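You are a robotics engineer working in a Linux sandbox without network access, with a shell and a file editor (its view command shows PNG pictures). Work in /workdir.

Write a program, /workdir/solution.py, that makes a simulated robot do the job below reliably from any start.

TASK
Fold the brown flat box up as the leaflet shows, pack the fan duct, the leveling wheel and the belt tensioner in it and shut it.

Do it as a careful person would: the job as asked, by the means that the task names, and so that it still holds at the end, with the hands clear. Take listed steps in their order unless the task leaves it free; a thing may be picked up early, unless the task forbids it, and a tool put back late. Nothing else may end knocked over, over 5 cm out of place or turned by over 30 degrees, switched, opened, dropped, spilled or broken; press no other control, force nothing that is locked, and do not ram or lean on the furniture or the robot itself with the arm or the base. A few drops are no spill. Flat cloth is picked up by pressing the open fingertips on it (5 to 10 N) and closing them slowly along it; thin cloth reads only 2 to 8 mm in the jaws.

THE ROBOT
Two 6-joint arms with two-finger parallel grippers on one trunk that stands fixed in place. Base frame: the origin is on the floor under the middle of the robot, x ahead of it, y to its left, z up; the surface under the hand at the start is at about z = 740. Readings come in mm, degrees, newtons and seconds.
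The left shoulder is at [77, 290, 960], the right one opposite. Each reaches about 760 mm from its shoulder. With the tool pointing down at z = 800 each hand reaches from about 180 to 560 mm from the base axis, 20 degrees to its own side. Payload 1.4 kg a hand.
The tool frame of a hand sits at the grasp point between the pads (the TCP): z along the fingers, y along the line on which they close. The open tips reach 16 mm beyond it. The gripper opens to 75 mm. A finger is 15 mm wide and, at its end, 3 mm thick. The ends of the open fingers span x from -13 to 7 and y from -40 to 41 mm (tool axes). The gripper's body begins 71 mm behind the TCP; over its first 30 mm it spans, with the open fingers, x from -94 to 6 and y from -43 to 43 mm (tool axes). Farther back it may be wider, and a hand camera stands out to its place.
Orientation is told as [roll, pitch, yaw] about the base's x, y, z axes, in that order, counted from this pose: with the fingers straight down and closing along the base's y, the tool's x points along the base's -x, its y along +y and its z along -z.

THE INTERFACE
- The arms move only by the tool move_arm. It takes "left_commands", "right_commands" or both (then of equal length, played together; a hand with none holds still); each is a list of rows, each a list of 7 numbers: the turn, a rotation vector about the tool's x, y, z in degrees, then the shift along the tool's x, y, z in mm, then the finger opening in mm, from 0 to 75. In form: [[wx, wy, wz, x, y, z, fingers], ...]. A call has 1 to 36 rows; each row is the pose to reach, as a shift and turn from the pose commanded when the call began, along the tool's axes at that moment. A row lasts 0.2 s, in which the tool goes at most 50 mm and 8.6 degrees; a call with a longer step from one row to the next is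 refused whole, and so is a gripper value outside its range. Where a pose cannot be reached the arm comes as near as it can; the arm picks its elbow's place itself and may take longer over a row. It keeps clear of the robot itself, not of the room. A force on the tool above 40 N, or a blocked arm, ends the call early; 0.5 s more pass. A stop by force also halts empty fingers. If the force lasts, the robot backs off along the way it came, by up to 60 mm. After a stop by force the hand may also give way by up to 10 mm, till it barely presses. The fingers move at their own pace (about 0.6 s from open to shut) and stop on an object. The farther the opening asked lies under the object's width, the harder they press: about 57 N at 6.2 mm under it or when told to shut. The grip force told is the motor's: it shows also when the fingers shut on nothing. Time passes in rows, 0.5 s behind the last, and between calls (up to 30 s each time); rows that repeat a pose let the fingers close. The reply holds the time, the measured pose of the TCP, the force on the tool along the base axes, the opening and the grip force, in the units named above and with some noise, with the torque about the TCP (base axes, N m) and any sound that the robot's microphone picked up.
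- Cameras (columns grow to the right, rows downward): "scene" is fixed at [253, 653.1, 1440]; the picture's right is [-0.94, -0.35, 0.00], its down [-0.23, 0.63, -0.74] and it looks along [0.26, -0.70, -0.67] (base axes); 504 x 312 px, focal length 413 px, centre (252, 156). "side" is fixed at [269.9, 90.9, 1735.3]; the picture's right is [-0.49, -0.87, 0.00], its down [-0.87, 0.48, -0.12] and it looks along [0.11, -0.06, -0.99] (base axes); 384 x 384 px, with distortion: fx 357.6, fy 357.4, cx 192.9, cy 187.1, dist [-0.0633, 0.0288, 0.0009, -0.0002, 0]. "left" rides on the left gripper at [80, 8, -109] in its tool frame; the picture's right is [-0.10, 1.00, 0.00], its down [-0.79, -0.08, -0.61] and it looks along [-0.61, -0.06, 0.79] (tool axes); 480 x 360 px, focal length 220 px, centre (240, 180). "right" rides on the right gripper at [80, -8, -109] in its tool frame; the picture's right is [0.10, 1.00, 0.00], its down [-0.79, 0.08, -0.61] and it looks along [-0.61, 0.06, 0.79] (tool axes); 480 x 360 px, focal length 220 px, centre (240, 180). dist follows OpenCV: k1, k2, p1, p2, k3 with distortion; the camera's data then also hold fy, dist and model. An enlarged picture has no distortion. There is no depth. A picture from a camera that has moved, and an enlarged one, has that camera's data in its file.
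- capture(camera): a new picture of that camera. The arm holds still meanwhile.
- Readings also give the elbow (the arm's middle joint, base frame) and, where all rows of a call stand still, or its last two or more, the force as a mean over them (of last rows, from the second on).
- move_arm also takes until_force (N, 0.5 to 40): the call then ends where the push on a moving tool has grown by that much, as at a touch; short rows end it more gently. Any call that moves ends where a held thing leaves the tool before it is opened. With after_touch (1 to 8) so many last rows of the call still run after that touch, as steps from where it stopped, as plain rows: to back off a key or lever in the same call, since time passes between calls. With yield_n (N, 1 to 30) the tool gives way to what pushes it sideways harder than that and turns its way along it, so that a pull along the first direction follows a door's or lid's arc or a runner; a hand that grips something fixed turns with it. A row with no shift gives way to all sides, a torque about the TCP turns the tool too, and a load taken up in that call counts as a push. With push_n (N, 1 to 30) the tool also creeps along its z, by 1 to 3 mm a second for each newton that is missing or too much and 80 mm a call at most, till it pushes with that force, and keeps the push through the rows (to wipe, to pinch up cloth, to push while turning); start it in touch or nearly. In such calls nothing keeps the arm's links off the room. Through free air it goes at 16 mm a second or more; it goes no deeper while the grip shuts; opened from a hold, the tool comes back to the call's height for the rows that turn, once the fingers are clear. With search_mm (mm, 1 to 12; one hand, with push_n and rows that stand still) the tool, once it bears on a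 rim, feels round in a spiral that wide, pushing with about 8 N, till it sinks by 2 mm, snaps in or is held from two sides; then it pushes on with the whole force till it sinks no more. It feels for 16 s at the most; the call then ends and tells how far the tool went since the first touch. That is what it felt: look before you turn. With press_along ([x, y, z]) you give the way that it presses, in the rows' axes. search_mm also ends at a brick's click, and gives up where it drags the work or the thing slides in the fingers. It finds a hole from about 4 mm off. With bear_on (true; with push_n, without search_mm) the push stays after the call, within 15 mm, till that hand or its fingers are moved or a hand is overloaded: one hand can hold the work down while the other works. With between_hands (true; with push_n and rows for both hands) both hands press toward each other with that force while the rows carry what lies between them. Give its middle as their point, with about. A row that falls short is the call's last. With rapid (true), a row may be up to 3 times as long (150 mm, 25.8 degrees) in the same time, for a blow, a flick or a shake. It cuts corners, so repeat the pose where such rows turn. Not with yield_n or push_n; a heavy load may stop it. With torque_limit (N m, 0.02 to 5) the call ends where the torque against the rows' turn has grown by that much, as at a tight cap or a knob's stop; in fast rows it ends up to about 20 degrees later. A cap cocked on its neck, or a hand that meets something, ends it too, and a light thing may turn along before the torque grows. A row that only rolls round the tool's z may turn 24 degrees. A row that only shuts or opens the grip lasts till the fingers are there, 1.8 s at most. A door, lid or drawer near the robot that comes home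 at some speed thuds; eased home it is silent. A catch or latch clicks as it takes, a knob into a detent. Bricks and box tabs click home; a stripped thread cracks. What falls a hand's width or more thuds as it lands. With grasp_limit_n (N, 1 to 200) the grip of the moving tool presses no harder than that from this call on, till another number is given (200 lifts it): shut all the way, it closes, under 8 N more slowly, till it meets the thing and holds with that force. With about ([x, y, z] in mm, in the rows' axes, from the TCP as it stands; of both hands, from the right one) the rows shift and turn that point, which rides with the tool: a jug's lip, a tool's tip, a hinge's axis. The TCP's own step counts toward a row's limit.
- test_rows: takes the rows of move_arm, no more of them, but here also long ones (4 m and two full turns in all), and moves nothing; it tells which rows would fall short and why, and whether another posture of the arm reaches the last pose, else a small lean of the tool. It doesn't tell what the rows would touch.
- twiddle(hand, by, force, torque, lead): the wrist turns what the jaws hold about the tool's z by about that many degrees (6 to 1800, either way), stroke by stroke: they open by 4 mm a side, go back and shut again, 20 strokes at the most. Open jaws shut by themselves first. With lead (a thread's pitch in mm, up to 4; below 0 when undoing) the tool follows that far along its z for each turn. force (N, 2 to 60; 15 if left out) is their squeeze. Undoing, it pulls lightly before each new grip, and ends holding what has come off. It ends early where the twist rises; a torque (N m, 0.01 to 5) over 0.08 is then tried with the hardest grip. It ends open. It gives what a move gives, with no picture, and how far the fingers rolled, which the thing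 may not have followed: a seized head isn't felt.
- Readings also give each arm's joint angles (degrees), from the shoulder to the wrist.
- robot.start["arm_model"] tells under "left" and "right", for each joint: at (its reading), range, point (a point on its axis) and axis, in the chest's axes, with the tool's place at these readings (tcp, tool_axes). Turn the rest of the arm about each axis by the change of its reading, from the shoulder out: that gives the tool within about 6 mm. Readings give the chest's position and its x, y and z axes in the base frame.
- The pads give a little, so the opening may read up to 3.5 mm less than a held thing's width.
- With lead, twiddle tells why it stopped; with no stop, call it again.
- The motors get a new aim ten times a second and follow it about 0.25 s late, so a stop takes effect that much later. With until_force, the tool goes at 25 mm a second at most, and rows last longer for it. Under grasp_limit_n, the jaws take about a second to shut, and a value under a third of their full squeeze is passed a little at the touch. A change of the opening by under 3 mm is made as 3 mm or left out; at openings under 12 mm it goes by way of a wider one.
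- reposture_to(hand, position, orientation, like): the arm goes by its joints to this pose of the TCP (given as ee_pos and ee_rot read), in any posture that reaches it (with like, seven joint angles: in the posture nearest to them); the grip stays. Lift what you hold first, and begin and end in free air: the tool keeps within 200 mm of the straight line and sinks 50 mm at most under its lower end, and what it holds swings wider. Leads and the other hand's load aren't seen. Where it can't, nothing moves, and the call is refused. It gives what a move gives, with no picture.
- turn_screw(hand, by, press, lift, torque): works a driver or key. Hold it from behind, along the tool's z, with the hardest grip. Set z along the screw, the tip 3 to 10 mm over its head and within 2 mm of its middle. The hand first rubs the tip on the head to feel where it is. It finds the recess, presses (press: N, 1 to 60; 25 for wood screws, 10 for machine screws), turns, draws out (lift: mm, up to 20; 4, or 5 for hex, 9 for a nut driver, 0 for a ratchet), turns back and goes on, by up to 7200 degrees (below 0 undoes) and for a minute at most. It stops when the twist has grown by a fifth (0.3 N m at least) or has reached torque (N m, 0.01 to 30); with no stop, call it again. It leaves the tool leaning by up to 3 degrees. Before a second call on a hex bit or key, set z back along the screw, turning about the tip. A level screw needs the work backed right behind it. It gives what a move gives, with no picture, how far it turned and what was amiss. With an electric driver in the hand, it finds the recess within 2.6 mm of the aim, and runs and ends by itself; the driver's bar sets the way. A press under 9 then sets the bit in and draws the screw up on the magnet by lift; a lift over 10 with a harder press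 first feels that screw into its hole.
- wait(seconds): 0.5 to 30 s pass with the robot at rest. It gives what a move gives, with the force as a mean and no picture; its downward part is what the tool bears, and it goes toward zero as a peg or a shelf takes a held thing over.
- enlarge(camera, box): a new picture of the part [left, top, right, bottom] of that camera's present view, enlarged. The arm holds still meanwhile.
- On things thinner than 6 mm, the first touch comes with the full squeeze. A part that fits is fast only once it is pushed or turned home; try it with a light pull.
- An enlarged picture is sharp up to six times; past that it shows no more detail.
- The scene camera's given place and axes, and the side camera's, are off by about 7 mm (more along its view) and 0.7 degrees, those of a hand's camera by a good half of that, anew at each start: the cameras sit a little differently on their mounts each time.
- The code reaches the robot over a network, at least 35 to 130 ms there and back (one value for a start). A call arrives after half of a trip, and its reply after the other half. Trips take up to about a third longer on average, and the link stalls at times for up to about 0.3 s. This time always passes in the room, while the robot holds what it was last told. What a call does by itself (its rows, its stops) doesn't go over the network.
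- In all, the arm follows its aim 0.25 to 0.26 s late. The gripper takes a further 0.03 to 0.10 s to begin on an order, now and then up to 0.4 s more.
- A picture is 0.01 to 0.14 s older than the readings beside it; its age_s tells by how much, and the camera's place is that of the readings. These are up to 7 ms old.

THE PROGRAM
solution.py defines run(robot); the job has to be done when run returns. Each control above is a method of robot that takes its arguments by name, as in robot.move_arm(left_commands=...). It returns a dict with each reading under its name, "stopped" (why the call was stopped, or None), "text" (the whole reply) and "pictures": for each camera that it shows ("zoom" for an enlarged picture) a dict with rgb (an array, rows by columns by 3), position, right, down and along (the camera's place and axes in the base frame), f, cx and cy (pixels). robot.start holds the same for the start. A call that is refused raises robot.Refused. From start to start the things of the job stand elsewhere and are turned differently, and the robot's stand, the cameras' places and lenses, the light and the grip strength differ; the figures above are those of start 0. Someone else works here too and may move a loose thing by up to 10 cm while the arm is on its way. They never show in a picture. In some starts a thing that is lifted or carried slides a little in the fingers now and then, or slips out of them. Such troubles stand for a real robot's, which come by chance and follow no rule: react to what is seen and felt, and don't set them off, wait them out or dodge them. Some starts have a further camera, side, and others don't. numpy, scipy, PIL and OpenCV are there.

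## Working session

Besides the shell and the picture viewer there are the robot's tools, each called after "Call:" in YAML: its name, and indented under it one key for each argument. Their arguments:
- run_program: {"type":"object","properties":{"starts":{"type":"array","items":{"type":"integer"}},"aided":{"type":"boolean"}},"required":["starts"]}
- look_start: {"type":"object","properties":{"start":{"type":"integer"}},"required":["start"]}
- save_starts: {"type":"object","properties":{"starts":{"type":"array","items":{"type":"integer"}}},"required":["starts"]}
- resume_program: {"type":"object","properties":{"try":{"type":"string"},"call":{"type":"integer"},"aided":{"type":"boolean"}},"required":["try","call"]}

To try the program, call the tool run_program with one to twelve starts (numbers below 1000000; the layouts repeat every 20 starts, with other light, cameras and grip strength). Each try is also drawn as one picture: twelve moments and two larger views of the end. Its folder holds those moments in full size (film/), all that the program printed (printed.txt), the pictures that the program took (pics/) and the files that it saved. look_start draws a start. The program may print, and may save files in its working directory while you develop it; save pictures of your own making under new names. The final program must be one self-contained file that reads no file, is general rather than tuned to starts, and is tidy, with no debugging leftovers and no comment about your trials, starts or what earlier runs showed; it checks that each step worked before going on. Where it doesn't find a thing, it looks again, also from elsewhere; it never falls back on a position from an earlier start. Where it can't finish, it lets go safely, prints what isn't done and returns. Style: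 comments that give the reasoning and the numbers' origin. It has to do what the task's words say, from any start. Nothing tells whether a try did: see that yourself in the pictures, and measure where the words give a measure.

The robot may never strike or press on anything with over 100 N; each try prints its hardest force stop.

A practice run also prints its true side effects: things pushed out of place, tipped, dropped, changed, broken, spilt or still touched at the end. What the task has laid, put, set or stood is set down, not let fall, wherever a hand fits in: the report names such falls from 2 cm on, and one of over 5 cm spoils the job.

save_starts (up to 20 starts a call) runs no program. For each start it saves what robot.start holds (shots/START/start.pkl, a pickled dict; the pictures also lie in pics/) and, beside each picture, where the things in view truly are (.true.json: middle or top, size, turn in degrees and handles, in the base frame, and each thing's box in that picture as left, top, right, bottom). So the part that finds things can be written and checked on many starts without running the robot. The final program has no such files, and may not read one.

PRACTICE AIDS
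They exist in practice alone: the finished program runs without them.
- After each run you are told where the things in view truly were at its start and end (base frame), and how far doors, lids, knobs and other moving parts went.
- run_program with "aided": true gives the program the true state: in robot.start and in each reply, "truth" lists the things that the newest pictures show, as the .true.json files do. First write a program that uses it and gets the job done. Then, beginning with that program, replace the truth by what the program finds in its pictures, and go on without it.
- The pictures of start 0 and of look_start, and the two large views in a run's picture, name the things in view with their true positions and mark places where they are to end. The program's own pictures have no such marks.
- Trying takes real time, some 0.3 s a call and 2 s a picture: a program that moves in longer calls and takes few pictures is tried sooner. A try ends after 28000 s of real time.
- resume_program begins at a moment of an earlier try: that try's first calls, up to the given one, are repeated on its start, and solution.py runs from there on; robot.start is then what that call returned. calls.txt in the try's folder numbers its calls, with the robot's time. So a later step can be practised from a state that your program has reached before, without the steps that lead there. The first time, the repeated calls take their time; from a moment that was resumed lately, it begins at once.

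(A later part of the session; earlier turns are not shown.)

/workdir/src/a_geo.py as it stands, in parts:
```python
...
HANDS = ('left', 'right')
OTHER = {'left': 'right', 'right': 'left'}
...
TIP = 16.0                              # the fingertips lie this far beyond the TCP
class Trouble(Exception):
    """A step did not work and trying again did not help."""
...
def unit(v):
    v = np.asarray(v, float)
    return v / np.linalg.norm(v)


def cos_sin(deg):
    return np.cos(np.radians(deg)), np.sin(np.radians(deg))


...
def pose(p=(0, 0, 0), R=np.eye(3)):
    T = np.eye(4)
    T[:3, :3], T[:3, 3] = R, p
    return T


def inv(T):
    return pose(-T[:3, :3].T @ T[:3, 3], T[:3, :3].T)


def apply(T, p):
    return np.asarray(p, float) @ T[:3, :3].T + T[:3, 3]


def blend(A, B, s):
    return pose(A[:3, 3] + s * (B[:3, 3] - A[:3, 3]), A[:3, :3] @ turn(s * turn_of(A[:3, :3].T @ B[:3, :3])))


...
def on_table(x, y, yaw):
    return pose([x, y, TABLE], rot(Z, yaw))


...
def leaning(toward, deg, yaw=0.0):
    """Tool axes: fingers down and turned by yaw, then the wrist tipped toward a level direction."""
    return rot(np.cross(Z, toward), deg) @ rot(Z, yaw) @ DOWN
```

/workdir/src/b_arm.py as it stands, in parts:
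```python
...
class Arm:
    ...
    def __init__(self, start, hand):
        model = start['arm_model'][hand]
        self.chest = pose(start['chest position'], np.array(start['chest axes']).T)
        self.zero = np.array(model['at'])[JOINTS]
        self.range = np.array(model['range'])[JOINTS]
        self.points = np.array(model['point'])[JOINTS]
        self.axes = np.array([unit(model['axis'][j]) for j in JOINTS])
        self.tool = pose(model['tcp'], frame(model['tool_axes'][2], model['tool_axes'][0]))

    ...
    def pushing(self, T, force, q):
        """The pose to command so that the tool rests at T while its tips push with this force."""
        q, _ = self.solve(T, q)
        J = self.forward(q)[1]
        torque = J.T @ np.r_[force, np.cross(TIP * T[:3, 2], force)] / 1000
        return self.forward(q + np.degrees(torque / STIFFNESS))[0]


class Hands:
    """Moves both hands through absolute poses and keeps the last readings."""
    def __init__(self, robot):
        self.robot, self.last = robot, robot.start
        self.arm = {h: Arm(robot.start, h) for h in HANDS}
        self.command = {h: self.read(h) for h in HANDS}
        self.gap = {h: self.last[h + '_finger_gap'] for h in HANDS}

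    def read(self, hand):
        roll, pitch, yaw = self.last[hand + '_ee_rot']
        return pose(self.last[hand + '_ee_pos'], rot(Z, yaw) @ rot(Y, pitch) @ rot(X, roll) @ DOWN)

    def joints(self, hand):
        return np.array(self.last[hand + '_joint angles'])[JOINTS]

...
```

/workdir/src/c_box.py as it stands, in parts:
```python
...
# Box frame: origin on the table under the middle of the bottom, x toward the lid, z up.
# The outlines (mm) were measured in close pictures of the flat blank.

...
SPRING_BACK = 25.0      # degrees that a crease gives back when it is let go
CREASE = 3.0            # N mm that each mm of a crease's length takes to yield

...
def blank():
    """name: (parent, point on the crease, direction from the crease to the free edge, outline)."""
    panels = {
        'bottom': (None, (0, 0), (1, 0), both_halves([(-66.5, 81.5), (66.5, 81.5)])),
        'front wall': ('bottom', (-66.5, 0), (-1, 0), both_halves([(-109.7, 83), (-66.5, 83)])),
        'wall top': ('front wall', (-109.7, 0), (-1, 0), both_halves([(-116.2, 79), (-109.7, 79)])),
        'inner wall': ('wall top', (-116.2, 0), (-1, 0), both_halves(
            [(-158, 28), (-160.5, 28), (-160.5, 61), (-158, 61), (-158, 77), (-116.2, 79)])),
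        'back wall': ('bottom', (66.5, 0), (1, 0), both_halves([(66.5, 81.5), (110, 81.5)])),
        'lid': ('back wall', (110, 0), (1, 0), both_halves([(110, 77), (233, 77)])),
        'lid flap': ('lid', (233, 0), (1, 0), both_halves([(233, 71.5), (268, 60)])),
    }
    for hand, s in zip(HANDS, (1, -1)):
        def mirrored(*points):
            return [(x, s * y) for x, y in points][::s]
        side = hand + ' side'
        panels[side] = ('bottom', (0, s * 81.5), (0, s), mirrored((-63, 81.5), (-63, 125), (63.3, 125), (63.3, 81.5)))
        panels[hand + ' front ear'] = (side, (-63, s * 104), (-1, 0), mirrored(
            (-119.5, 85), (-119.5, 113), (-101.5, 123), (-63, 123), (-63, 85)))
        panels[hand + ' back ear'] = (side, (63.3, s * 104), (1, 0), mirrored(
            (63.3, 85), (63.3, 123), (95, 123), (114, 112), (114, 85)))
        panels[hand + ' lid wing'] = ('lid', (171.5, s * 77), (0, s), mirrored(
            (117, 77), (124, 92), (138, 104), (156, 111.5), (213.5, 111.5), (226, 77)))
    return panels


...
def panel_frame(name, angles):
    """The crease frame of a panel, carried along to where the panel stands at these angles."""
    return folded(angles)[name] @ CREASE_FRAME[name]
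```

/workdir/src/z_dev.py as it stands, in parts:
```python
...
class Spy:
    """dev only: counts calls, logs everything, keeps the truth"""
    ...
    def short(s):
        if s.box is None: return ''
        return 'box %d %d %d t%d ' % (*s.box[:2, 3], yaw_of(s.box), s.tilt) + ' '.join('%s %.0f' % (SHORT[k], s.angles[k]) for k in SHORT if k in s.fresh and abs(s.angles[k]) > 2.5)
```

View /workdir/v/a.png

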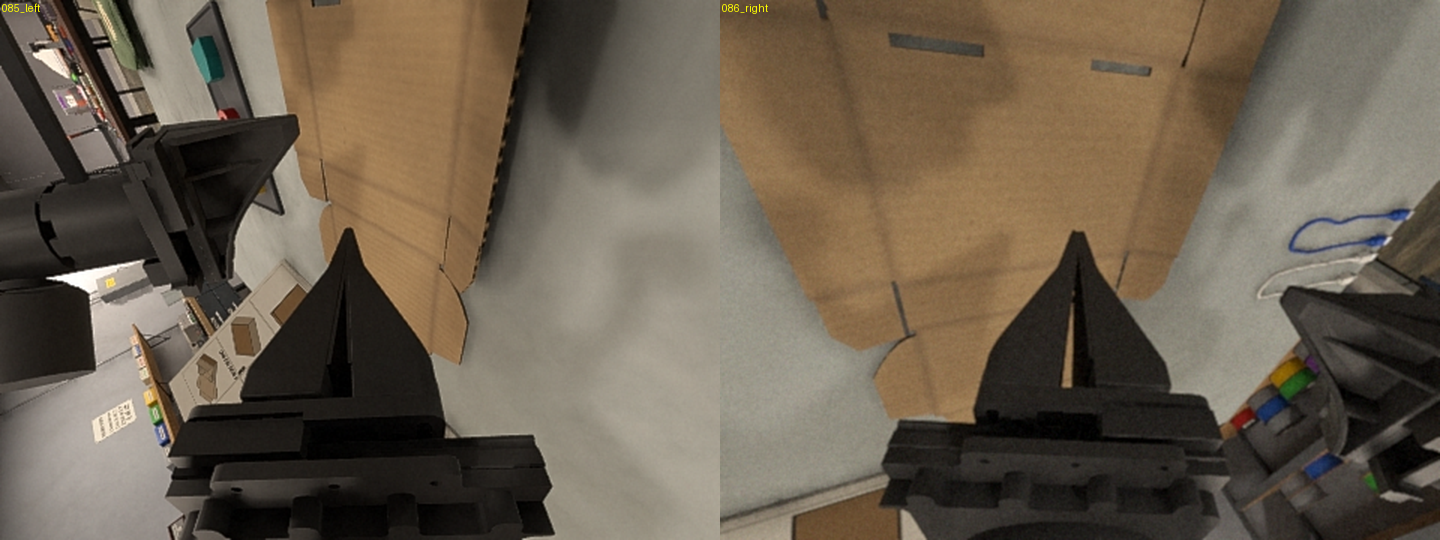

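```bash
cd /workdir/src; cat > x_job.py <<'EOF'
SIDE = {'left': 1, 'right': -1}
HOLD = 24.0
class Job:
    def __init__(self, robot):
        self.robot, self.hands = robot, Hands(robot)
        self.box, self.angles = robot.box, {}

    def look(self, pics=HANDS):
        r = self.robot
        for h in pics: r.capture(camera=h)
        c = r.start['pictures']['scene']; d = apply(self.box, [40, 0, 30]) - c['position']
        u = c['cx'] + c['f'] * (d @ c['right']) / (d @ c['along']); v = c['cy'] + c['f'] * (d @ c['down']) / (d @ c['along'])
        u = np.clip(u, 130, 374); v = np.clip(v, 81, 231)
        r.enlarge(camera='scene', box=[int(u - 130), int(v - 80), int(u + 130), int(v + 80)])
        self.box, self.angles = r.box, dict(r.angles)
    def rep(self, tag, h=None, finger=0):
        o = ''
        if h: o = '%s%s' % (self.tip(h, finger).round().astype(int), (-self.box[:3, :3].T @ self.hands.last[h + '_force']).round().astype(int))
        print(tag, '#%d' % self.robot.n, o, self.robot.short())
    def tip(self, hand, finger=0):
        return apply(inv(self.box) @ self.hands.read(hand), [0, finger * self.hands.last[hand + '_finger_gap'] / 2, TIP])
    def aim(self, hand, tip, R, force=(0, 0, 0), gap=0.0, finger=0):
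        T = self.box @ pose(np.asarray(tip, float) - R @ [0, finger * gap / 2, TIP], R)
        return self.hands.arm[hand].pushing(T, self.box[:3, :3] @ force, self.hands.joints(hand)), gap
    def go(self, paths, **k): return self.hands.go(paths, **k)

    def swing(self, crease, angles, panel, r, off, moment, inward=0.0, along=0.0):
        p = apply(panel_frame(panel, angles), [r, along, -off])
        C = panel_frame(crease, angles); axis = -C[:3, 1]
        radius = p - C[:3, 3]; radius -= axis * (radius @ axis)
        return p, moment * np.cross(axis, radius) / (radius @ radius) - inward * unit(radius)

    def drag(self, goal, yaw=0):
        R = leaning(Y, 0, yaw)
        A = lambda z, F=(0, 0, 0): self.aim('left', [0, 0, z], R, F, 75)
        self.go({'left': [A(80), A(8), A(3, [0, 0, -15])]})
        start = self.box; path = []
        for s in np.linspace(0, 1, 6)[1:]:
            self.box = blend(start, goal, s); path.append(A(3, [0, 0, -15]))
        self.go({'left': path}, mm=15, deg=5)
        self.go({'left': [A(3), A(80)]}); self.look(()); self.rep('drag')

    def lever(self, hand, top):
        s, other = SIDE[hand], OTHER[hand]
        H = lambda z, F=0, back=0: self.aim(other, [0, -s * 96, z], leaning(-s * Y, 25), [0, s * back, -F])
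        W = lambda y, z, F=(0, 0, 0): self.aim(hand, [0, s * y, z], leaning(s * Y, 12), np.multiply(F, [1, s, 1]), 50, s)
        self.go({other: [H(70)], hand: [W(140, 70)]})
        self.go({other: [H(8), H(3, HOLD)], hand: [W(138, 8), W(138, 0, [0, 0, -4])]})
        N = 12
        def arc(a, N=N):
            c, n = cos_sin(a); ft = min(0.12 * a, 2) + 1
            return W(-86 + 206 * c, 3 + 206 * n, [0, -N * c - ft * n, -N * n + ft * c])
        self.go({other: [H(3, HOLD), H(3, HOLD, 4)], hand: [W(124, 0, [0, -4, -4]), W(120, 0, [0, -N, -4])]}, mm=12)
        self.go({hand: [arc(a) for a in np.linspace(0, top, 10)]}, mm=12); self.rep('lever', hand, s)
        self.go({hand: [arc(a) for a in np.linspace(top, 20, 4)] + [arc(12, 3), W(140, 55)]}, mm=25)
        self.go({other: [H(8), H(70)]}); self.look(); self.rep('free')

    def holder(self, hand, xy, toward, yaw):
        return lambda z, F=0, push=(0, 0, 0): self.aim(hand, [*xy, z], leaning(toward, 25, yaw), np.array(push, float) - F * Z)

    def side_up(self, hand):
        s, other, name = SIDE[hand], OTHER[hand], hand + ' side'
        H = self.holder(other, [0, 0], -s * Y, 0)
        R = leaning(s * Y, 40)
        W = lambda y, z: self.aim(hand, [0, s * y, z], R)
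        a0 = self.angles[name]
        def arc(a, a0=a0):
            p, F = self.swing(name, {name: a}, name, 31, 4, 385 * np.clip((a - a0) / 25, 0, 1), 3 * (a < 70))
            return self.aim(hand, p, R, F)
        self.go({other: [H(70)], hand: [W(140, 70)]})
        self.go({other: [H(8), H(3, HOLD), H(3, HOLD, [0, 3 * s, 0])], hand: [W(138, 20), W(135, 6), W(114, 6)]}); self.rep('under', hand)
        self.go({hand: [arc(a) for a in np.linspace(a0 + 5, 70, 5)]}, mm=12); self.rep(70, hand)
        for a in (90, 100, 108, 116, 124):
            self.go({hand: [arc(a)]}, mm=12); self.rep(a, hand)
            if self.robot.angles[name] > 104: break
        self.look()
        self.go({hand: [W(85, 31), W(115, 35), W(115, 70)], other: [H(3, HOLD), H(3, HOLD), H(3, HOLD)]}, mm=20)
        self.go({other: [H(8), H(70)]}); self.look(); self.rep('free')

    def ears_in(self, hand, end):
        s, other = SIDE[hand], OTHER[hand]      # the left hand works at the back (+x), the right at the front
        H = self.holder(other, [-s * 5, 20], -s * X, -90)
        R = leaning(s * X, 35, -90)
        self.go({other: [H(70)], hand: [self.aim(hand, [s * 95, 0, 80], R)]})
        self.go({other: [H(8), H(3, HOLD)]})
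        for which in HANDS:
            name = '%s %s ear' % (which, end)
            def arc(a, load=1.0, more=0):
                off = 4 + more + (26 if which == 'left' else 6) * max(0, cos_sin(a)[0]) ** 1.5
                p, F = self.swing(name, {**self.angles, name: a}, name, 30 + 6 * min(a / 70, 1), off, 114 * load * min(a / 25, 1))
                return p, F
            p0 = arc(0, 0, 12)[0]
            self.go({hand: [self.aim(hand, [*p0[:2], 70], R), self.aim(hand, p0, R)]})
            self.go({hand: [self.aim(hand, arc(a)[0], R, arc(a)[1]) for a in range(0, 81, 20)]}, mm=12); self.rep(80, hand)
            for a in (95, 103, 111, 119):
                self.go({hand: [self.aim(hand, arc(a)[0], R, arc(a)[1])]}, mm=12); self.rep(a, hand)
                if self.robot.angles.get(name, 0) > 98: break
            self.look((hand,))
            p1 = arc(70, 0, 8)[0]
            self.go({hand: [self.aim(hand, p1, R), self.aim(hand, [*p1[:2], 70], R)]}, mm=20)
        self.go({other: [H(8), H(70)]}); self.look(); self.rep('free')

    def front_lift(self):
        H = self.holder('left', [15, 25], X, -90)
        R = leaning(-X, 12, -90)
        W = lambda p, F=(0, 0, 0): self.aim('right', p, R, F, 50, -1)
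        self.go({'left': [H(70)], 'right': [W([-175, 0, 70])]})
        self.go({'left': [H(8), H(3, HOLD)], 'right': [W([-173, 0, 8]), W([-173, 0, 0], [0, 0, -4])]})
        N = 14
        self.go({'left': [H(3, HOLD), H(3, HOLD, [-5, 0, 0])], 'right': [W([-158, 0, 0], [4, 0, -4]), W([-153, 0, 0], [N, 0, -4])]}, mm=12); self.rep('push', 'right', -1)
        def arc(a, N=N):
            b = 0.55 * min(a, 25)
            p, F = self.swing('front wall', {'front wall': a, 'wall top': b, 'inner wall': b}, 'inner wall', 38, 0, 500 * min(a / 25, 1) + 90, N)
            return W(p + [0, 0, 1.5], F)
        for A in ((0, 5, 10), (15, 20), (25, 30), (35, 40)):
            self.go({'right': [arc(a) for a in A]}, mm=8); self.rep(A[-1], 'right', -1)
        self.go({'right': [arc(30, 8), W([-160, 0, 45]), W([-178, 0, 50])]}, mm=20); self.look(); self.rep('off')

    def front_over(self):
        H = self.holder('left', [15, 25], X, -90)
        R = leaning(-X, 40, -90)
        W = lambda p, F=(0, 0, 0), R=R, g=0: self.aim('right', p, R, F, g, 1)
        a0 = self.angles['front wall']
        self.go({'right': [W([-178, 0, 50]), W([-178, 0, 50]), W([-172, 0, 7]), W([-148, 0, 7])], 'left': [H(3, HOLD, [-3, 0, 0])]}); self.rep('under', 'right', 1)
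        def arc(a):
            k = np.clip((a - a0) / 25, 0, 1)
            p, F = self.swing('front wall', {'front wall': a, 'wall top': 10 * k, 'inner wall': 10 * k}, 'inner wall', 28, 4, 500 * k, 2 * (a < 50))
            return W(p, F)
        self.go({'right': [arc(a) for a in np.linspace(a0 + 4, 55, 4)]}, mm=12); self.rep(55, 'right', 1)
        self.go({'right': [arc(a) for a in (65, 75, 85)]}, mm=12); self.rep(85, 'right', 1)
        def over(T, g, lean):
            P = panel_frame('inner wall', {'front wall': 90, 'wall top': T / 2, 'inner wall': T / 2})
            F = P[:3, 2] * 15 * min(T / 50, 1); F[0] = max(F[0], 0)
            return W(apply(P, [30, 0, -2.5]), F, leaning(-X, lean, -90), g)
        for seq in (((25, 0, 40), (40, 10, 36)), ((55, 25, 30), (70, 45, 22)), ((85, 58, 16), (100, 58, 14)), ((110, 45, 12), (120, 38, 10)), ((135, 31, 8),), ((150, 24, 6),), ((165, 15, 4),), ((180, 0, 3),)):
            self.go({'right': [over(*v) for v in seq]}, mm=8, deg=3, rest=1); self.rep(seq[-1][0], 'right', 1); print('     gap', self.hands.last['right_finger_gap'])
        self.look(('right',))
        R = leaning(-X, 3, -90)
        self.go({'right': [self.aim('right', [-63, 0, 15], R, gap=30), self.aim('right', [-63, 0, 80], R, gap=30)], 'left': [H(3, HOLD), H(3, HOLD)]}, mm=15)
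        self.go({'left': [H(8), H(70)]}); self.look(); self.rep('free')

EOF
cat > y_run.py <<'EOF'
def stages(j):
    return [('drag', lambda: j.drag(on_table(340, 158, -3))), ('leverR', lambda: j.lever('right', 47)), ('leverL', lambda: j.lever('left', 50)),
        ('sideL', lambda: j.side_up('left')), ('sideR', lambda: j.side_up('right')),
        ('turn', lambda: (j.go({'right': [j.aim('right', [0, -200, 110], leaning(-Y, 30))]}), j.drag(on_table(345, 165, 74), -60))),
        ('earsB', lambda: j.ears_in('left', 'back')), ('earsF', lambda: j.ears_in('right', 'front')),
        ('flift', j.front_lift), ('fover', j.front_over)]
EOF
cat > zz_main.py <<'EOF'
def run(robot):
    ck = None
    if RESUME:
        ck = pickle.load(open('/workdir/runs/%s/ck_%s.pkl' % RESUME, 'rb'))
        st = dict(ck['start']); st.update({k: v for k, v in robot.start.items() if k != 'pictures'})
        class R:
            def __getattr__(s, k): return st if k == 'start' else getattr(robot, k)
        spy = Spy(R()); spy.n = ck['n']; spy.angles = ck['angles']; spy.box = ck['box']; spy.tilt = 0
    else: spy = Spy(robot)
    j = Job(spy)
    if ck:
        j.hands.command, j.hands.gap, j.hands.last = ck['command'], ck['gap'], ck['last']
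        for k, v in ck['job'].items(): setattr(j, k, v)
    on = not RESUME
    try:
        for name, f in stages(j):
            if RESUME and name == RESUME[1]: on = True
            if not on: continue
            pickle.dump(dict(start=spy.start, n=spy.n, angles=spy.angles, box=spy.box, command=j.hands.command, gap=j.hands.gap, last=j.hands.last,
                job={k: v for k, v in vars(j).items() if k not in ('robot', 'hands', 'eyes')}), open('ck_%s.pkl' % name, 'wb'))
            print('==', name, 'call', spy.n, 't', j.hands.last['time_s'])
            f()
            if name == STOP: break
    finally:
        pickle.dump(spy.log, open('log.pkl', 'wb'))
        print('.' * 3000 if QUIET else '')
EOF
cat > mk.sh <<'EOF'
# usage: mk.sh RESUME STOP
cd /workdir/src; (cat a_geo.py b_arm.py c_box.py z_dev.py x_job.py y_run.py; echo "RESUME = $1; STOP = '$2'; QUIET = False"; cat zz_main.py) > ../solution.py; python3 -m py_compile ../solution.py
EOF
sh mk.sh None fover
```

```text
(no output)
```

Call:
run_program:
  starts: [0]
  aided: true

```text
start 0: the program ran to its end; ended at 144 s after 136 calls; force stops 1, the hardest at 40 N; side effects: none; picture: runs/016_start0/film.png
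truly, at the start (base frame, mm): brown flat box middle [347.0, 92.0, 741.0], turned -83.0 degrees; fan duct middle [334.0, -163.0, 753.0], turned -74.0 degrees; brown flat box inside top [349.0, 92.0, 743.0], turned -83.0 degrees; leveling wheel middle [412.0, -148.0, 753.0], turned -80.0 degrees; belt tensioner middle [491.0, -134.0, 753.0], turned -88.0 degrees; spares tray middle [412.0, -148.0, 744.0], turned -80.0 degrees; brown flat box left side middle [335.0, 195.0, 741.0], turned to 0.0 degrees (shut 90.0, open 0.0); brown flat box front wall middle [260.0, 82.0, 741.0], turned to -0.0 degrees (shut 90.0, open 0.0); brown flat box left front ear middle [245.0, 184.0, 741.0], turned to -0.0 degrees (shut 90.0, open 0.0); brown flat box wall top middle [235.0, 79.0, 741.0], turned to -0.0 degrees (shut 90.0, open 0.0); brown flat box inner wall middle [211.0, 76.0, 741.0], turned to 0.0 degrees (shut 90.0, open 0.0); brown flat box left back ear middle [422.0, 205.0, 741.0], turned to 0.0 degrees (shut 90.0, open 0.0); brown flat box back wall middle [435.0, 103.0, 741.0], turned to -0.0 degrees (shut 90.0, open 0.0); brown flat box right side middle [360.0, -10.0, 741.0], turned to 0.0 degrees (shut 90.0, open 0.0); brown flat box right front ear middle [270.0, -21.0, 741.0], turned to -0.0 degrees (shut 90.0, open 0.0); brown flat box right back ear middle [447.0, 1.0, 741.0], turned to 0.0 degrees (shut 90.0, open 0.0)
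truly, at the end (base frame, mm): brown flat box middle [329.0, 154.0, 742.0], turned -83.0 degrees; fan duct middle [334.0, -163.0, 753.0], turned -74.0 degrees; brown flat box inside top [331.0, 154.0, 743.0], turned -83.0 degrees; leveling wheel middle [412.0, -148.0, 753.0], turned -80.0 degrees; belt tensioner middle [491.0, -134.0, 753.0], turned -88.0 degrees; brown flat box front wall middle [241.0, 142.0, 742.0], turned to 0.2 degrees (shut 90.0, open 0.0); brown flat box back wall middle [416.0, 165.0, 742.0], turned to 0.0 degrees (shut 90.0, open 0.0); brown flat box wall top middle [217.0, 139.0, 742.0], turned to 0.0 degrees (shut 90.0, open 0.0); brown flat box left back ear middle [395.0, 249.0, 770.0], turned to 52.9 degrees (shut 90.0, open 0.0); brown flat box left side middle [316.0, 251.0, 755.0], turned to 37.9 degrees (shut 90.0, open 0.0); brown flat box inner wall middle [192.0, 136.0, 742.0], turned to -0.0 degrees (shut 90.0, open 0.0); brown flat box right front ear middle [252.0, 44.0, 755.0], turned to 0.2 degrees (shut 90.0, open 0.0); brown flat box left front ear middle [227.0, 239.0, 755.0], turned to 0.5 degrees (shut 90.0, open 0.0); brown flat box right side middle [342.0, 56.0, 755.0], turned to 37.3 degrees (shut 90.0, open 0.0); brown flat box right back ear middle [428.0, 67.0, 755.0], turned to 0.9 degrees (shut 90.0, open 0.0); brown flat box lid middle [499.0, 176.0, 742.0], turned to -0.0 degrees (shut 90.0, open 0.0)
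truly, parts that move: brown flat box left side turns from 90 (shut) to 0 (open) degrees: 0 at the start, -0.1 to 46.5 on the way, 37.9 at the end; brown flat box front wall turns from 90 (shut) to 0 (open) degrees: -0 at the start, -0 to 2.8 on the way, 0.2 at the end; brown flat box left front ear turns from 90 (shut) to 0 (open) degrees: -0 at the start, -0 to 0.7 on the way, 0.5 at the end; brown flat box wall top turns from 90 (shut) to 0 (open) degrees: -0 at the start, -0 to -0 on the way, 0 at the end; brown flat box inner wall turns from 90 (shut) to 0 (open) degrees: 0 at the start, 0 to 0 on the way, -0 at the end; brown flat box left back ear turns from 90 (shut) to 0 (open) degrees: 0 at the start, 0 to 105.8 on the way, 52.9 at the end; brown flat box back wall turns from 90 (shut) to 0 (open) degrees: -0 at the start, -0 to 14.3 on the way, 0 at the end; brown flat box right side turns from 90 (shut) to 0 (open) degrees: 0 at the start, -0.1 to 45.7 on the way, 37.3 at the end
y 8.0 mm and 1.0 degrees)
30 #113 [-59 -22  33][ 0 -1  1] box 330 153 7 t0 LS 38 RS 37 LBE 53
  move cut short: row 3 (row 3: joint 6 at its end (1 is at the shoulder); short by 6.0 mm and 1.0 degrees)
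40 #114 [-60 -31  44][ 0 -2  1] box 330 153 7 t0 LS 38 RS 37 LBE 53
  move cut short: row 2 (row 2: joint 6 at its end (1 is at the shoulder); short by 19.0 mm and 2.0 degrees)
off #118  box 330 153 7 t0 LS 38 RS 37 LBE 53
== fover call 118 t 124.8
  move cut short: row 2 (row 2: the arm would meet the robot's body; short by 4.0 mm and 1.0 degrees)
under #119 [-83 -12  64][-1 -1  0] box 330 153 7 t0 LS 38 RS 37 LBE 53
  move cut short: row 1 (row 1: the arm would meet the robot's body; short by 6.0 mm and 1.0 degrees)
55 #120 [-97 -22  55][-1  0  0] box 330 153 7 t0 LS 38 RS 37 LBE 53
85 #121 [-51 -18  83][ 2  6 -1] box 330 153 7 t0 LS 38 RS 37 LBE 53
  move cut short: row 2 (row 2: the arm would meet the robot's body; short by 5.0 mm and 1.0 degrees)
40 #122 [-50 -18  82][ 1  1 -1] box 330 153 7 t0 LS 38 RS 37 LBE 53
     gap 0.0
  move cut short: row 1 (row 1: the arm would meet the robot's body; short by 8.0 mm and 2.0 degrees)
70 #123 [-45 -16  85][ 1  1 -1] box 330 153 7 t0 LS 38 RS 37 LBE 53
     gap 12.0
  move cut short: row 1 (row 1: the arm would meet the robot's body; short by 8.0 mm and 3.0 degrees)
100 #124 [-35  -7  96][ 1  1 -2] box 330 153 7 t0 LS 38 RS 37 LBE 53
     gap 45.9
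  move cut short: row 1 (row 1: the arm would meet the robot's body; short by 8.0 mm and 3.0 degrees)
120 #125 [-31  -4  99][ 1  1 -1] box 330 153 7 t0 LS 38 RS 37 LBE 53
     gap 57.0
  move cut short: row 1 (row 1: the arm would meet the robot's body; short by 7.0 mm and 3.0 degrees)
135 #126 [-37  -9  93][ 0  2 -1] box 330 153 7 t0 LS 38 RS 37 LBE 53
     gap 36.9
  move cut short: row 1 (row 1: the arm would meet the robot's body; short by 7.0 mm and 3.0 degrees)
150 #127 [-39 -11  91][ 2  1 -1] box 330 153 7 t0 LS 38 RS 37 LBE 53
     gap 30.9
  move cut short: row 3 (row 3: joint 6 at its end (1 is at the shoulder); short by 6.0 mm and 3.0 degrees)
165 #128 [-43 -15  75][ 2  3 -1] box 330 153 7 t0 LS 38 RS 37 LBE 53
     gap 23.1
  move cut short: row 5 (row 5: joint 6 at its end (1 is at the shoulder); short by 6.0 mm and 3.0 degrees)
180 #129 [-52 -17  53][ 2  1 -1] box 330 153 7 t0 LS 38 RS 37 LBE 53
     gap 8.7
  move cut short: row 10 (row 10: the arm would meet the other arm; short by 15.0 mm and 0.0 degrees)
free #136  box 329 154 7 t0 LS 38 RS 37 LBE 53
```

```bash
cd /workdir; head -c 4500 runs/016*/printed.txt
```

```text
== drag call 0 t 0.0
drag #4  box 345 130 2 t0 
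== leverR call 4 t 5.6
lever #8 [ -1 -58 149][ 7 16 -4] box 344 152 2 t43 LS 43 RS 10 BW 13 LW 6
free #13  box 346 128 3 t0 LS 13
== leverL call 13 t 19.6
lever #17 [  0  25 152][ 2 -3  0] box 347 103 3 t46 LS 46 RS 46 FW 3 BW 14
free #22  box 346 128 3 t0 LS 25 RS 15
== sideL call 22 t 34.1
under #24 [ -1 117   4][ 0 -2  1] box 345 128 3 t0 LS 26 RS 15
70 #25 [-3 62 56][-1  0  2] box 345 128 3 t0 LS 43 RS 15
90 #26 [-8 52 54][ 0 -1  2] box 345 128 3 t0 LS 43 RS 15
100 #27 [-7 49 50][ 0 -2  2] box 345 128 3 t0 LS 43 RS 15
108 #28 [-6 47 46][-4 -1  2] box 345 128 3 t0 LS 43 RS 15
116 #29 [-7 47 40][-1  0  0] box 345 128 3 t0 LS 43 RS 15
124 #30 [-7 46 35][ 0 -1 -1] box 345 128 3 t0 LS 43 RS 15
free #38  box 345 128 3 t0 LS 43 RS 15
== sideR call 38 t 48.5
under #40 [   0 -119    6][ 6  6 -4] box 345 128 3 t0 LS 43 RS 14
70 #41 [  8 -51  77][-1  0  1] box 345 128 3 t0 LS 43 RS 42
90 #42 [  3 -41  75][ 3  2 -2] box 345 128 3 t0 LS 43 RS 42
100 #43 [  0 -39  65][ 5  3 -3] box 345 128 3 t0 LS 43 RS 42
108 #44 [ -1 -39  57][-2 -1  0] box 345 128 3 t0 LS 43 RS 42
116 #45 [ -4 -40  46][ 0  1 -2] box 345 128 3 t0 LS 43 RS 42
124 #46 [ -6 -43  36][ 0  0 -2] box 345 128 3 t0 LS 43 RS 42
free #54  box 345 128 3 t0 LS 43 RS 37
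== turn call 54 t 63.5
drag #59  box 334 149 5 t0 LS 42 RS 37
== earsB call 59 t 73.7
  move cut short: row 14 (row 14: the arm would meet the other arm; short by 7.0 mm and 3.0 degrees)
  move cut short: stopped in row 5 (left hand): the force on the tool passed its limit at 40 N (the readings are from after the stop); the commanded pose is now the measured one
80 #63 [132 114   0][-5  2  2] box 335 151 5 t0 LS 42 RS 37
  move cut short: row 6 (row 6: joint 4 at its end (1 is at the shoulder); short by 9.0 mm and 2.0 degrees)
95 #64 [97 87 23][-6  0 -1] box 333 153 7 t0 LS 43 RS 37 LBE 38
  move cut short: row 2 (row 2: joint 4 at its end (1 is at the shoulder); short by 10.0 mm and 2.0 degrees)
103 #65 [78 83 22][-1 -1  0] box 333 153 7 t0 LS 41 RS 37 LBE 60
  move cut short: row 2 (row 2: joint 4 at its end (1 is at the shoulder); short by 10.0 mm and 2.0 degrees)
111 #66 [68 82 26][-2  0  1] box 333 153 7 t0 LS 40 RS 37 LBE 75
  move cut short: row 2 (row 2: joint 4 at its end (1 is at the shoulder); short by 11.0 mm and 2.0 degrees)
119 #67 [52 82 33][-2  0  1] box 333 153 7 t0 LS 38 RS 37 LBE 106
  move cut short: row 4 (row 4: joint 4 at its end (1 is at the shoulder); short by 10.0 mm and 1.0 degrees)
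  move cut short: stopped in row 7 (right hand): the arm was blocked (forearm on the other arm); the commanded pose is now the measured one
  move cut short: row 3 (row 3: the arm would meet the other arm; short by 9.0 mm and 1.0 degrees)
80 #72 [135 -81  46][ 17 -13  -2] box 333 153 7 t0 LS 38 RS 37
  move cut short: row 1 (row 1: the arm would meet the other arm; short by 11.0 mm and 1.0 degrees)
95 #73 [135 -82  47][10 -8 -4] box 333 153 7 t0 LS 38 RS 37
  move cut short: row 1 (row 1: the arm would meet the other arm; short by 11.0 mm and 1.0 degrees)
103 #74 [135 -82  47][10 -9 -3] box 333 153 7 t0 LS 38 RS 37
  move cut short: row 1 (row 1: the arm would meet the other arm; short by 11.0 mm and 1.0 degrees)
111 #75 [135 -82  47][10 -8 -2] box 333 153 7 t0 LS 38 RS 37
  move cut short: row 1 (row 1: the arm would meet the other arm; short by 11.0 mm and 1.0 degrees)
119 #76 [135 -82  47][10 -9 -3] box 333 153 7 t0 LS 38 RS 37
  move cut short: row 1 (row 1: the arm would meet the other arm; short by 20.0 mm and 2.0 degrees)
  move cut short: row 2 (row 2: the arm would meet the other arm; short by 12.0 mm and 0.0 degrees)
free #83  box 333 153 7 t0 LS 38 RS 37
== earsF call 83 t 98.7
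  move cut short: row 2 (row 2: the arm would meet the robot's body; short by 19.0 mm and 3.0 degrees)
  move cut short: row 1 (row 1: the arm would meet the robot's body; short by 27.0 mm and 3.0 degrees)
  move cut short: row 1 (row 1: the arm would meet the robot's body; short by 12.0 mm and 1.0 degrees)
80 #87 [-38   3  14][-1  0  1] box 333 153 7 t0 LS 38 RS 37 LBE 53
  move cut short: row 1 (row 1: the arm would meet the robot's body; short by 11.0 mm and 2.0 degrees)
95 #88 [-38   3  14][ 0 -1  1] box 333 153 7 t0 LS 38 RS 37 LBE 53
  move cut short: row 1 (row 1: the arm would meet the robot's body; short by 10.0 mm and 2.0 degrees)
103 #89 [-38   3  14][-1 -1  0] box 333 153 7 t0 LS 38 RS 37 LBE 53
  move cut short: row 1 (row 1: the arm would meet the robot's b
```

```bash
cd /workdir/src; python3 - <<'EOF'
s=open('x_job.py').read()
s=s.replace("    def go(self, paths, **k): return self.hands.go(paths, **k)\n","""    def go(self, paths, **k):
        if not self.hands.go(paths, **k): raise Trouble('cut')
    def need(self, name, lo):
        if self.robot.angles[name] < lo: raise Trouble(name)
    def carry(self, goal):
        a = self.angles['left side']
        P = panel_frame('left side', self.angles)
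        R = leaning(Y, 90 - a)
        p = apply(P, [20, 0, 0])
        A = lambda dz, g: self.aim('left', p - R[:, 2] * dz, R, gap=g)
        self.go({'right': [self.aim('right', [0, -200, 110], leaning(-Y, 30))], 'left': [self.aim('left', [0, 60, 75], leaning(Y, 15), gap=30)]})
        self.go({'left': [A(45, 40), A(0, 40), A(0, 0)]}, rest=2); self.rep('grip', 'left'); print(self.hands.last['left_finger_gap'])
        start = self.box; path = []
        for s in np.linspace(0, 1, 8)[1:]:
            self.box = blend(start, goal, s); path.append(A(0, 0))
        self.go({'left': path}, mm=15, deg=6); self.rep('carried', 'left')
        self.go({'left': [A(0, 30)] * 2 + [A(60, 30)]}); self.look(); self.rep('free')
""")
s=s.replace("p, F = self.swing(name, {name: a}, name, 31, 4, 385 * np.clip((a - a0) / 25, 0, 1), 3 * (a < 70))",
"k = np.clip((a - a0) / 25, 0, 1)\n            p, F = self.swing(name, {name: a}, name, 27, 4, 330 * k, 6 * k * np.clip((110 - a) / 50, 0.3, 1))")
s=s.replace("self.go({hand: [arc(a) for a in np.linspace(a0 + 5, 70, 5)]}, mm=12); self.rep(70, hand)",
"self.go({hand: [arc(a) for a in np.linspace(a0 + 5, 50, 3)]}, mm=12); self.rep(50, hand)\n        self.go({hand: [arc(a) for a in (60, 70)]}, mm=12); self.rep(70, hand); self.need(name, 50)")
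s=s.replace("for a in (90, 100, 108, 116, 124):","for a in (90, 105, 115, 125, 135, 145):")
s=s.replace("""        self.go({other: [H(8), H(70)]}); self.look(); self.rep('free')

    def ears_in""","""        self.go({other: [H(8), H(70)]}); self.look(); self.rep('free'); self.need(name, 70)

    def ears_in""")
open('x_job.py','w').write(s)
s=open('y_run.py').read()
s=s.replace("lambda: (j.go({'right': [j.aim('right', [0, -200, 110], leaning(-Y, 30))]}), j.drag(on_table(345, 165, 74), -60))","lambda: j.carry(on_table(345, 160, 72))")
open('y_run.py','w').write(s)
s=open('zz_main.py').read()
s=s.replace("    finally:","    except Trouble as e:\n        print('TROUBLE', e, spy.short())\n    finally:")
open('zz_main.py','w').write(s)
EOF
sh mk.sh "('016_start0','sideL')" fover; sed -n 20,24p ../runs/016_start0/calls.txt
```

```text
20 34.2 s capture
21 34.2 s capture
22 34.3 s enlarge
23 35.7 s move_arm
24 38.1 s move_arm
```

Call:
resume_program:
  try: "016_start0"
  call: 22
  aided: true

```text
start 0: the program ran to its end; ended at 41 s after 4 calls; force stops 0; side effects: spares box is still touched; picture: runs/017_start0/film.png
truly, at the start (base frame, mm): brown flat box middle [347.0, 92.0, 741.0], turned -83.0 degrees; fan duct middle [334.0, -163.0, 753.0], turned -74.0 degrees; brown flat box inside top [349.0, 92.0, 743.0], turned -83.0 degrees; leveling wheel middle [412.0, -148.0, 753.0], turned -80.0 degrees; belt tensioner middle [491.0, -134.0, 753.0], turned -88.0 degrees; spares tray middle [412.0, -148.0, 744.0], turned -80.0 degrees; brown flat box left side middle [335.0, 195.0, 741.0], turned to 0.0 degrees (shut 90.0, open 0.0); brown flat box front wall middle [260.0, 82.0, 741.0], turned to -0.0 degrees (shut 90.0,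 open 0.0); brown flat box left front ear middle [245.0, 184.0, 741.0], turned to -0.0 degrees (shut 90.0, open 0.0); brown flat box wall top middle [235.0, 79.0, 741.0], turned to -0.0 degrees (shut 90.0, open 0.0); brown flat box inner wall middle [211.0, 76.0, 741.0], turned to 0.0 degrees (shut 90.0, open 0.0); brown flat box left back ear middle [422.0, 205.0, 741.0], turned to 0.0 degrees (shut 90.0, open 0.0); brown flat box back wall middle [435.0, 103.0, 741.0], turned to -0.0 degrees (shut 90.0, open 0.0); brown flat box right side middle [360.0, -10.0, 741.0], turned to 0.0 degrees (shut 90.0, open 0.0); brown flat box right front ear middle [270.0, -21.0, 741.0], turned to -0.0 degrees (shut 90.0, open 0.0); brown flat box right back ear middle [447.0, 1.0, 741.0], turned to 0.0 degrees (shut 90.0, open 0.0)
truly, at the end (base frame, mm): brown flat box middle [345.0, 128.0, 741.0], turned -87.0 degrees; fan duct middle [334.0, -163.0, 753.0], turned -74.0 degrees; brown flat box inside top [347.0, 128.0, 743.0], turned -87.0 degrees; leveling wheel middle [412.0, -148.0, 753.0], turned -80.0 degrees; belt tensioner middle [491.0, -134.0, 753.0], turned -88.0 degrees; brown flat box left side middle [340.0, 224.0, 757.0], turned to 47.0 degrees (shut 90.0, open 0.0); brown flat box back wall middle [434.0, 133.0, 741.0], turned to 0.1 degrees (shut 90.0, open 0.0); brown flat box front wall middle [257.0, 123.0, 742.0], turned to 1.0 degrees (shut 90.0, open 0.0); brown flat box right side middle [351.0, 26.0, 747.0], turned to 14.6 degrees (shut 90.0, open 0.0); brown flat box left front ear middle [250.0, 219.0, 757.0], turned to 0.6 degrees (shut 90.0, open 0.0); brown flat box left back ear middle [427.0, 229.0, 757.0], turned to 0.6 degrees (shut 90.0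, open 0.0); brown flat box wall top middle [232.0, 121.0, 742.0], turned to 0.0 degrees (shut 90.0, open 0.0); brown flat box right back ear middle [439.0, 31.0, 747.0], turned to 1.0 degrees (shut 90.0, open 0.0); brown flat box right front ear middle [261.0, 21.0, 747.0], turned to 0.2 degrees (shut 90.0, open 0.0); brown flat box inner wall middle [208.0, 120.0, 743.0], turned to 0.0 degrees (shut 90.0, open 0.0); brown flat box lid middle [516.0, 138.0, 742.0], turned to -0.0 degrees (shut 90.0, open 0.0)
truly, parts that move: brown flat box left side turns from 90 (shut) to 0 (open) degrees: 0 at the start, -0.1 to 55.4 on the way, 47 at the end; brown flat box front wall turns from 90 (shut) to 0 (open) degrees: -0 at the start, -0 to 2.8 on the way, 1 at the end; brown flat box left front ear turns from 90 (shut) to 0 (open) degrees: -0 at the start, -0 to 0.7 on the way, 0.6 at the end; brown flat box wall top turns from 90 (shut) to 0 (open) degrees: -0 at the start, -0 to -0 on the way, 0 at the end; brown flat box inner wall turns from 90 (shut) to 0 (open) degrees: 0 at the start, 0 to 0 on the way, 0 at the end; brown flat box left back ear turns from 90 (shut) to 0 (open) degrees: 0 at the start, 0 to 0.7 on the way, 0.6 at the end; brown flat box back wall turns from 90 (shut) to 0 (open) degrees: -0 at the start, -0 to 14.3 on the way, 0.1 at the end; brown flat box right side turns from 90 (shut) to 0 (open) degrees: 0 at the start, -0.1 to 45.7 on the way, 14.6 at the end
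== sideL call 22 t 34.1
under #24 [  0 118   4][ 0 -3 -1] box 345 128 3 t0 LS 26 RS 15
50 #25 [-4 67 46][-3 -1  1] box 345 128 3 t0 LS 55 RS 15
70 #26 [-8 59 48][0 0 2] box 345 128 3 t0 LS 47 RS 15
TROUBLE left side box 345 128 3 t0 LS 47 RS 15
```

```bash
cd /workdir/src; python3 - <<'EOF'
s=open('x_job.py').read()
s=s.replace("    def need(self, name, lo):","""    def steer(self, hand, points, trim, gain=0.8, **k):
        # points: (tip, R, force, gap, finger); trim is updated in place
        self.go({hand: [self.aim(hand, np.add(p[0], trim), *p[1:]) for p in points]}, **{'mm': 10, **k})
        last = points[-1]
        e = np.array(last[0]) - self.tip(hand, last[4] if len(last) > 4 else 0)
        trim += gain * e
        trim *= min(1, 30 / max(np.linalg.norm(trim), 1e-6))
        return e
    def need(self, name, lo):""")
a=s.index("        def arc(a, a0=a0):"); b=s.index("        self.look()\n        self.go({hand: [W(85, 31)")
s=s[:a]+"""        def arc(a):
            k = np.clip((a - a0) / 14, 0, 1)
            p, F = self.swing(name, {name: a}, name, 28, 4, k * np.interp(a, [45, 75], [110, 190]), k * np.interp(a, [45, 100], [3, 1]))
            return p, leaning(s * Y, np.interp(a, [30, 80], [40, 50])), F
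        self.go({other: [H(70)], hand: [W(140, 70)]})
        self.go({other: [H(8), H(3, HOLD), H(3, HOLD, [0, 3 * s, 0])], hand: [W(138, 20), W(135, 6), W(114, 6)]}); self.rep('under', hand)
        trim = np.zeros(3)
        for A in ((a0 + 8, 40), (55,), (70,), (85,), (95,), (102,), (109,), (116,), (123,), (130,)):
            e = self.steer(hand, [arc(a) for a in A], trim); self.rep('%d %s %s' % (A[-1], e.round(), trim.round()), hand)
            if self.robot.angles[name] > 104: break
        self.need(name, 90)
"""+s[b:]
s=s.replace("114 * load * min(a / 25, 1))","55 * load * min(a / 25, 1))")
a=s.index("            self.go({hand: [self.aim(hand, arc(a)[0], R, arc(a)[1]) for a in range(0, 81, 20)]}"); b=s.index("            self.look((hand,))")
s=s[:a]+"""            trim = np.zeros(3)
            for A in ((0, 20, 40), (60, 75), (88,), (96,), (104,), (112,), (120,)):
                e = self.steer(hand, [(arc(a)[0], R, arc(a)[1]) for a in A], trim); self.rep('%d %s' % (A[-1], e.round()), hand)
                if self.robot.angles.get(name, 0) > 98: break
"""+s[b:]
s=s.replace("500 * min(a / 25, 1) + 90","280 * min(a / 14, 1) + 90").replace("b = 0.55 * min(a, 25)","b = 0.7 * min(a, 14)")
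a=s.index("        def arc(a):\n            k = np.clip((a - a0) / 25, 0, 1)\n            p, F = self.swing('front wall'"); b=s.index("        self.look(('right',))")
s=s[:a]+"""        def arc(a):
            k = np.clip((a - a0) / 14, 0, 1)
            p, F = self.swing('front wall', {'front wall': a, 'wall top': 6 * k, 'inner wall': 6 * k}, 'inner wall', 26, 4, 200 * k, 1.5 * (a < 50))
            return p, R, F, 0, 1
        trim = np.zeros(3)
        for A in ((a0 + 6, 30), (45,), (60,), (75,), (88,)):
            e = self.steer('right', [arc(a) for a in A], trim); self.rep('%d %s' % (A[-1], e.round()), 'right', 1)
        self.need('front wall', 65)
        def over(T, g, lean):
            P = panel_frame('inner wall', {'front wall': 90, 'wall top': T / 2, 'inner wall': T / 2})
            F = P[:3, 2] * 8 * min(T / 28, 1); F[0] = max(F[0], 0)
            return apply(P, [28, 0, -2.5]), leaning(-X, lean, -90), F, g, 1
        for seq in (((25, 0, 40), (40, 10, 36)), ((55, 25, 30), (70, 45, 22)), ((85, 58, 16), (100, 58, 14)), ((110, 45, 12), (120, 38, 10)), ((135, 31, 8),), ((150, 24, 6),), ((165, 15, 4),), ((180, 0, 3),)):
            if seq[-1][0] > 120: trim[:2] = 0
            e = self.steer('right', [over(*v) for v in seq], trim, mm=8, deg=3, rest=1); self.rep('%d %s g%d' % (seq[-1][0], e.round(), self.hands.last['right_finger_gap']), 'right', 1)
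"""+s[b:]
open('x_job.py','w').write(s)
s=open('c_box.py').read()
s=s.replace("CREASE = 3.0 ","CREASE = 1.7 ")
open('c_box.py','w').write(s)
EOF
sh mk.sh "('016_start0','sideL')" fover
```

```text
(no output)
```

Call:
resume_program:
  try: "016_start0"
  call: 22
  aided: true

```text
start 0: the program ran to its end; ended at 50 s after 18 calls; force stops 0; side effects: none; picture: runs/018_start0/film.png
truly, at the start (base frame, mm): brown flat box middle [347.0, 92.0, 741.0], turned -83.0 degrees; fan duct middle [334.0, -163.0, 753.0], turned -74.0 degrees; brown flat box inside top [349.0, 92.0, 743.0], turned -83.0 degrees; leveling wheel middle [412.0, -148.0, 753.0], turned -80.0 degrees; belt tensioner middle [491.0, -134.0, 753.0], turned -88.0 degrees; spares tray middle [412.0, -148.0, 744.0], turned -80.0 degrees; brown flat box left side middle [335.0, 195.0, 741.0], turned to 0.0 degrees (shut 90.0, open 0.0); brown flat box front wall middle [260.0, 82.0, 741.0], turned to -0.0 degrees (shut 90.0, open 0.0); brown flat box left front ear middle [245.0, 184.0, 741.0], turned to -0.0 degrees (shut 90.0, open 0.0); brown flat box wall top middle [235.0, 79.0, 741.0], turned to -0.0 degrees (shut 90.0, open 0.0); brown flat box inner wall middle [211.0, 76.0, 741.0], turned to 0.0 degrees (shut 90.0, open 0.0); brown flat box left back ear middle [422.0, 205.0, 741.0], turned to 0.0 degrees (shut 90.0, open 0.0); brown flat box back wall middle [435.0, 103.0, 741.0], turned to -0.0 degrees (shut 90.0, open 0.0); brown flat box right side middle [360.0, -10.0, 741.0], turned to 0.0 degrees (shut 90.0, open 0.0); brown flat box right front ear middle [270.0, -21.0, 741.0], turned to -0.0 degrees (shut 90.0, open 0.0); brown flat box right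 back ear middle [447.0, 1.0, 741.0], turned to 0.0 degrees (shut 90.0, open 0.0)
truly, at the end (base frame, mm): brown flat box middle [346.0, 128.0, 742.0], turned -87.0 degrees; fan duct middle [334.0, -163.0, 753.0], turned -74.0 degrees; brown flat box inside top [347.0, 128.0, 743.0], turned -87.0 degrees; leveling wheel middle [412.0, -148.0, 753.0], turned -80.0 degrees; belt tensioner middle [491.0, -134.0, 753.0], turned -88.0 degrees; brown flat box left side middle [340.0, 222.0, 759.0], turned to 53.9 degrees (shut 90.0, open 0.0); brown flat box left back ear middle [428.0, 227.0, 759.0], turned to 0.6 degrees (shut 90.0, open 0.0); brown flat box back wall middle [434.0, 133.0, 742.0], turned to 0.0 degrees (shut 90.0, open 0.0); brown flat box right side middle [351.0, 26.0, 747.0], turned to 14.7 degrees (shut 90.0, open 0.0); brown flat box front wall middle [257.0, 123.0, 742.0], turned to 1.0 degrees (shut 90.0, open 0.0); brown flat box left front ear middle [250.0, 217.0, 759.0], turned to 0.6 degrees (shut 90.0, open 0.0); brown flat box wall top middle [233.0, 122.0, 742.0], turned to 0.0 degrees (shut 90.0, open 0.0); brown flat box right back ear middle [439.0, 31.0, 747.0], turned to 1.0 degrees (shut 90.0, open 0.0); brown flat box right front ear middle [261.0, 21.0, 747.0], turned to 0.2 degrees (shut 90.0, open 0.0); brown flat box inner wall middle [208.0, 120.0, 743.0], turned to 0.0 degrees (shut 90.0, open 0.0); brown flat box lid middle [517.0, 138.0, 742.0], turned to -0.0 degrees (shut 90.0, open 0.0)
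truly, parts that move: brown flat box left side turns from 90 (shut) to 0 (open) degrees: 0 at the start, 0 to 107.5 on the way, 53.9 at the end; brown flat box front wall turns from 90 (shut) to 0 (open) degrees: -0 at the start, -0 to 1 on the way, 1 at the end; brown flat box left front ear turns from 90 (shut) to 0 (open) degrees: -0 at the start, -0 to 0.6 on the way, 0.6 at the end; brown flat box wall top turns from 90 (shut) to 0 (open) degrees: -0 at the start, -0 to -0 on the way, 0 at the end; brown flat box inner wall turns from 90 (shut) to 0 (open) degrees: 0 at the start, 0 to 0 on the way, 0 at the end; brown flat box left back ear turns from 90 (shut) to 0 (open) degrees: 0 at the start, 0 to 0.6 on the way, 0.6 at the end; brown flat box back wall turns from 90 (shut) to 0 (open) degrees: -0 at the start, -0 to 0.1 on the way, 0 at the end; brown flat box right side turns from 90 (shut) to 0 (open) degrees: 0 at the start, 0 to 14.7 on the way, 14.7 at the end
== sideL call 22 t 34.1
under #24 [  0 117   4][-2 -2  1] box 346 128 3 t0 LS 26 RS 15
40 [ 1.  1. -2.] [ 1.  1. -2.] #25 [ -1 105  18][-1 -5 -1] box 346 128 3 t0 LS 50 RS 15
55 [ 1. -0.  1.] [ 2.  0. -1.] #26 [ -1 101  21][ 2 -2  1] box 346 128 3 t0 LS 56 RS 15
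70 [2. 1. 2.] [3. 1. 0.] #27 [-2 94 25][ 2 -4  1] box 346 128 3 t0 LS 70 RS 15
85 [ 2. -0.  3.] [4. 1. 3.] #28 [-2 88 26][ 2 -5  3] box 346 128 3 t0 LS 80 RS 15
95 [1. 0. 2.] [5. 1. 4.] #29 [-1 83 27][ 0 -5  2] box 346 128 3 t0 LS 90 RS 15
102 [-1.  1. -0.] [5. 2. 4.] #30 [ 1 79 30][-1 -5  3] box 346 128 3 t0 LS 96 RS 15
109 [-1. -0. -0.] [4. 1. 4.] #31 [ 1 76 30][ 0 -4 -1] box 346 128 3 t0 LS 101 RS 15
116 [-1. -0. -0.] [3. 1. 4.] #32 [ 1 73 28][-4 -7  1] box 346 128 3 t0 LS 107 RS 15
free #40  box 346 128 3 t0 LS 54 RS 15
TROUBLE left side box 346 128 3 t0 LS 54 RS 15
```

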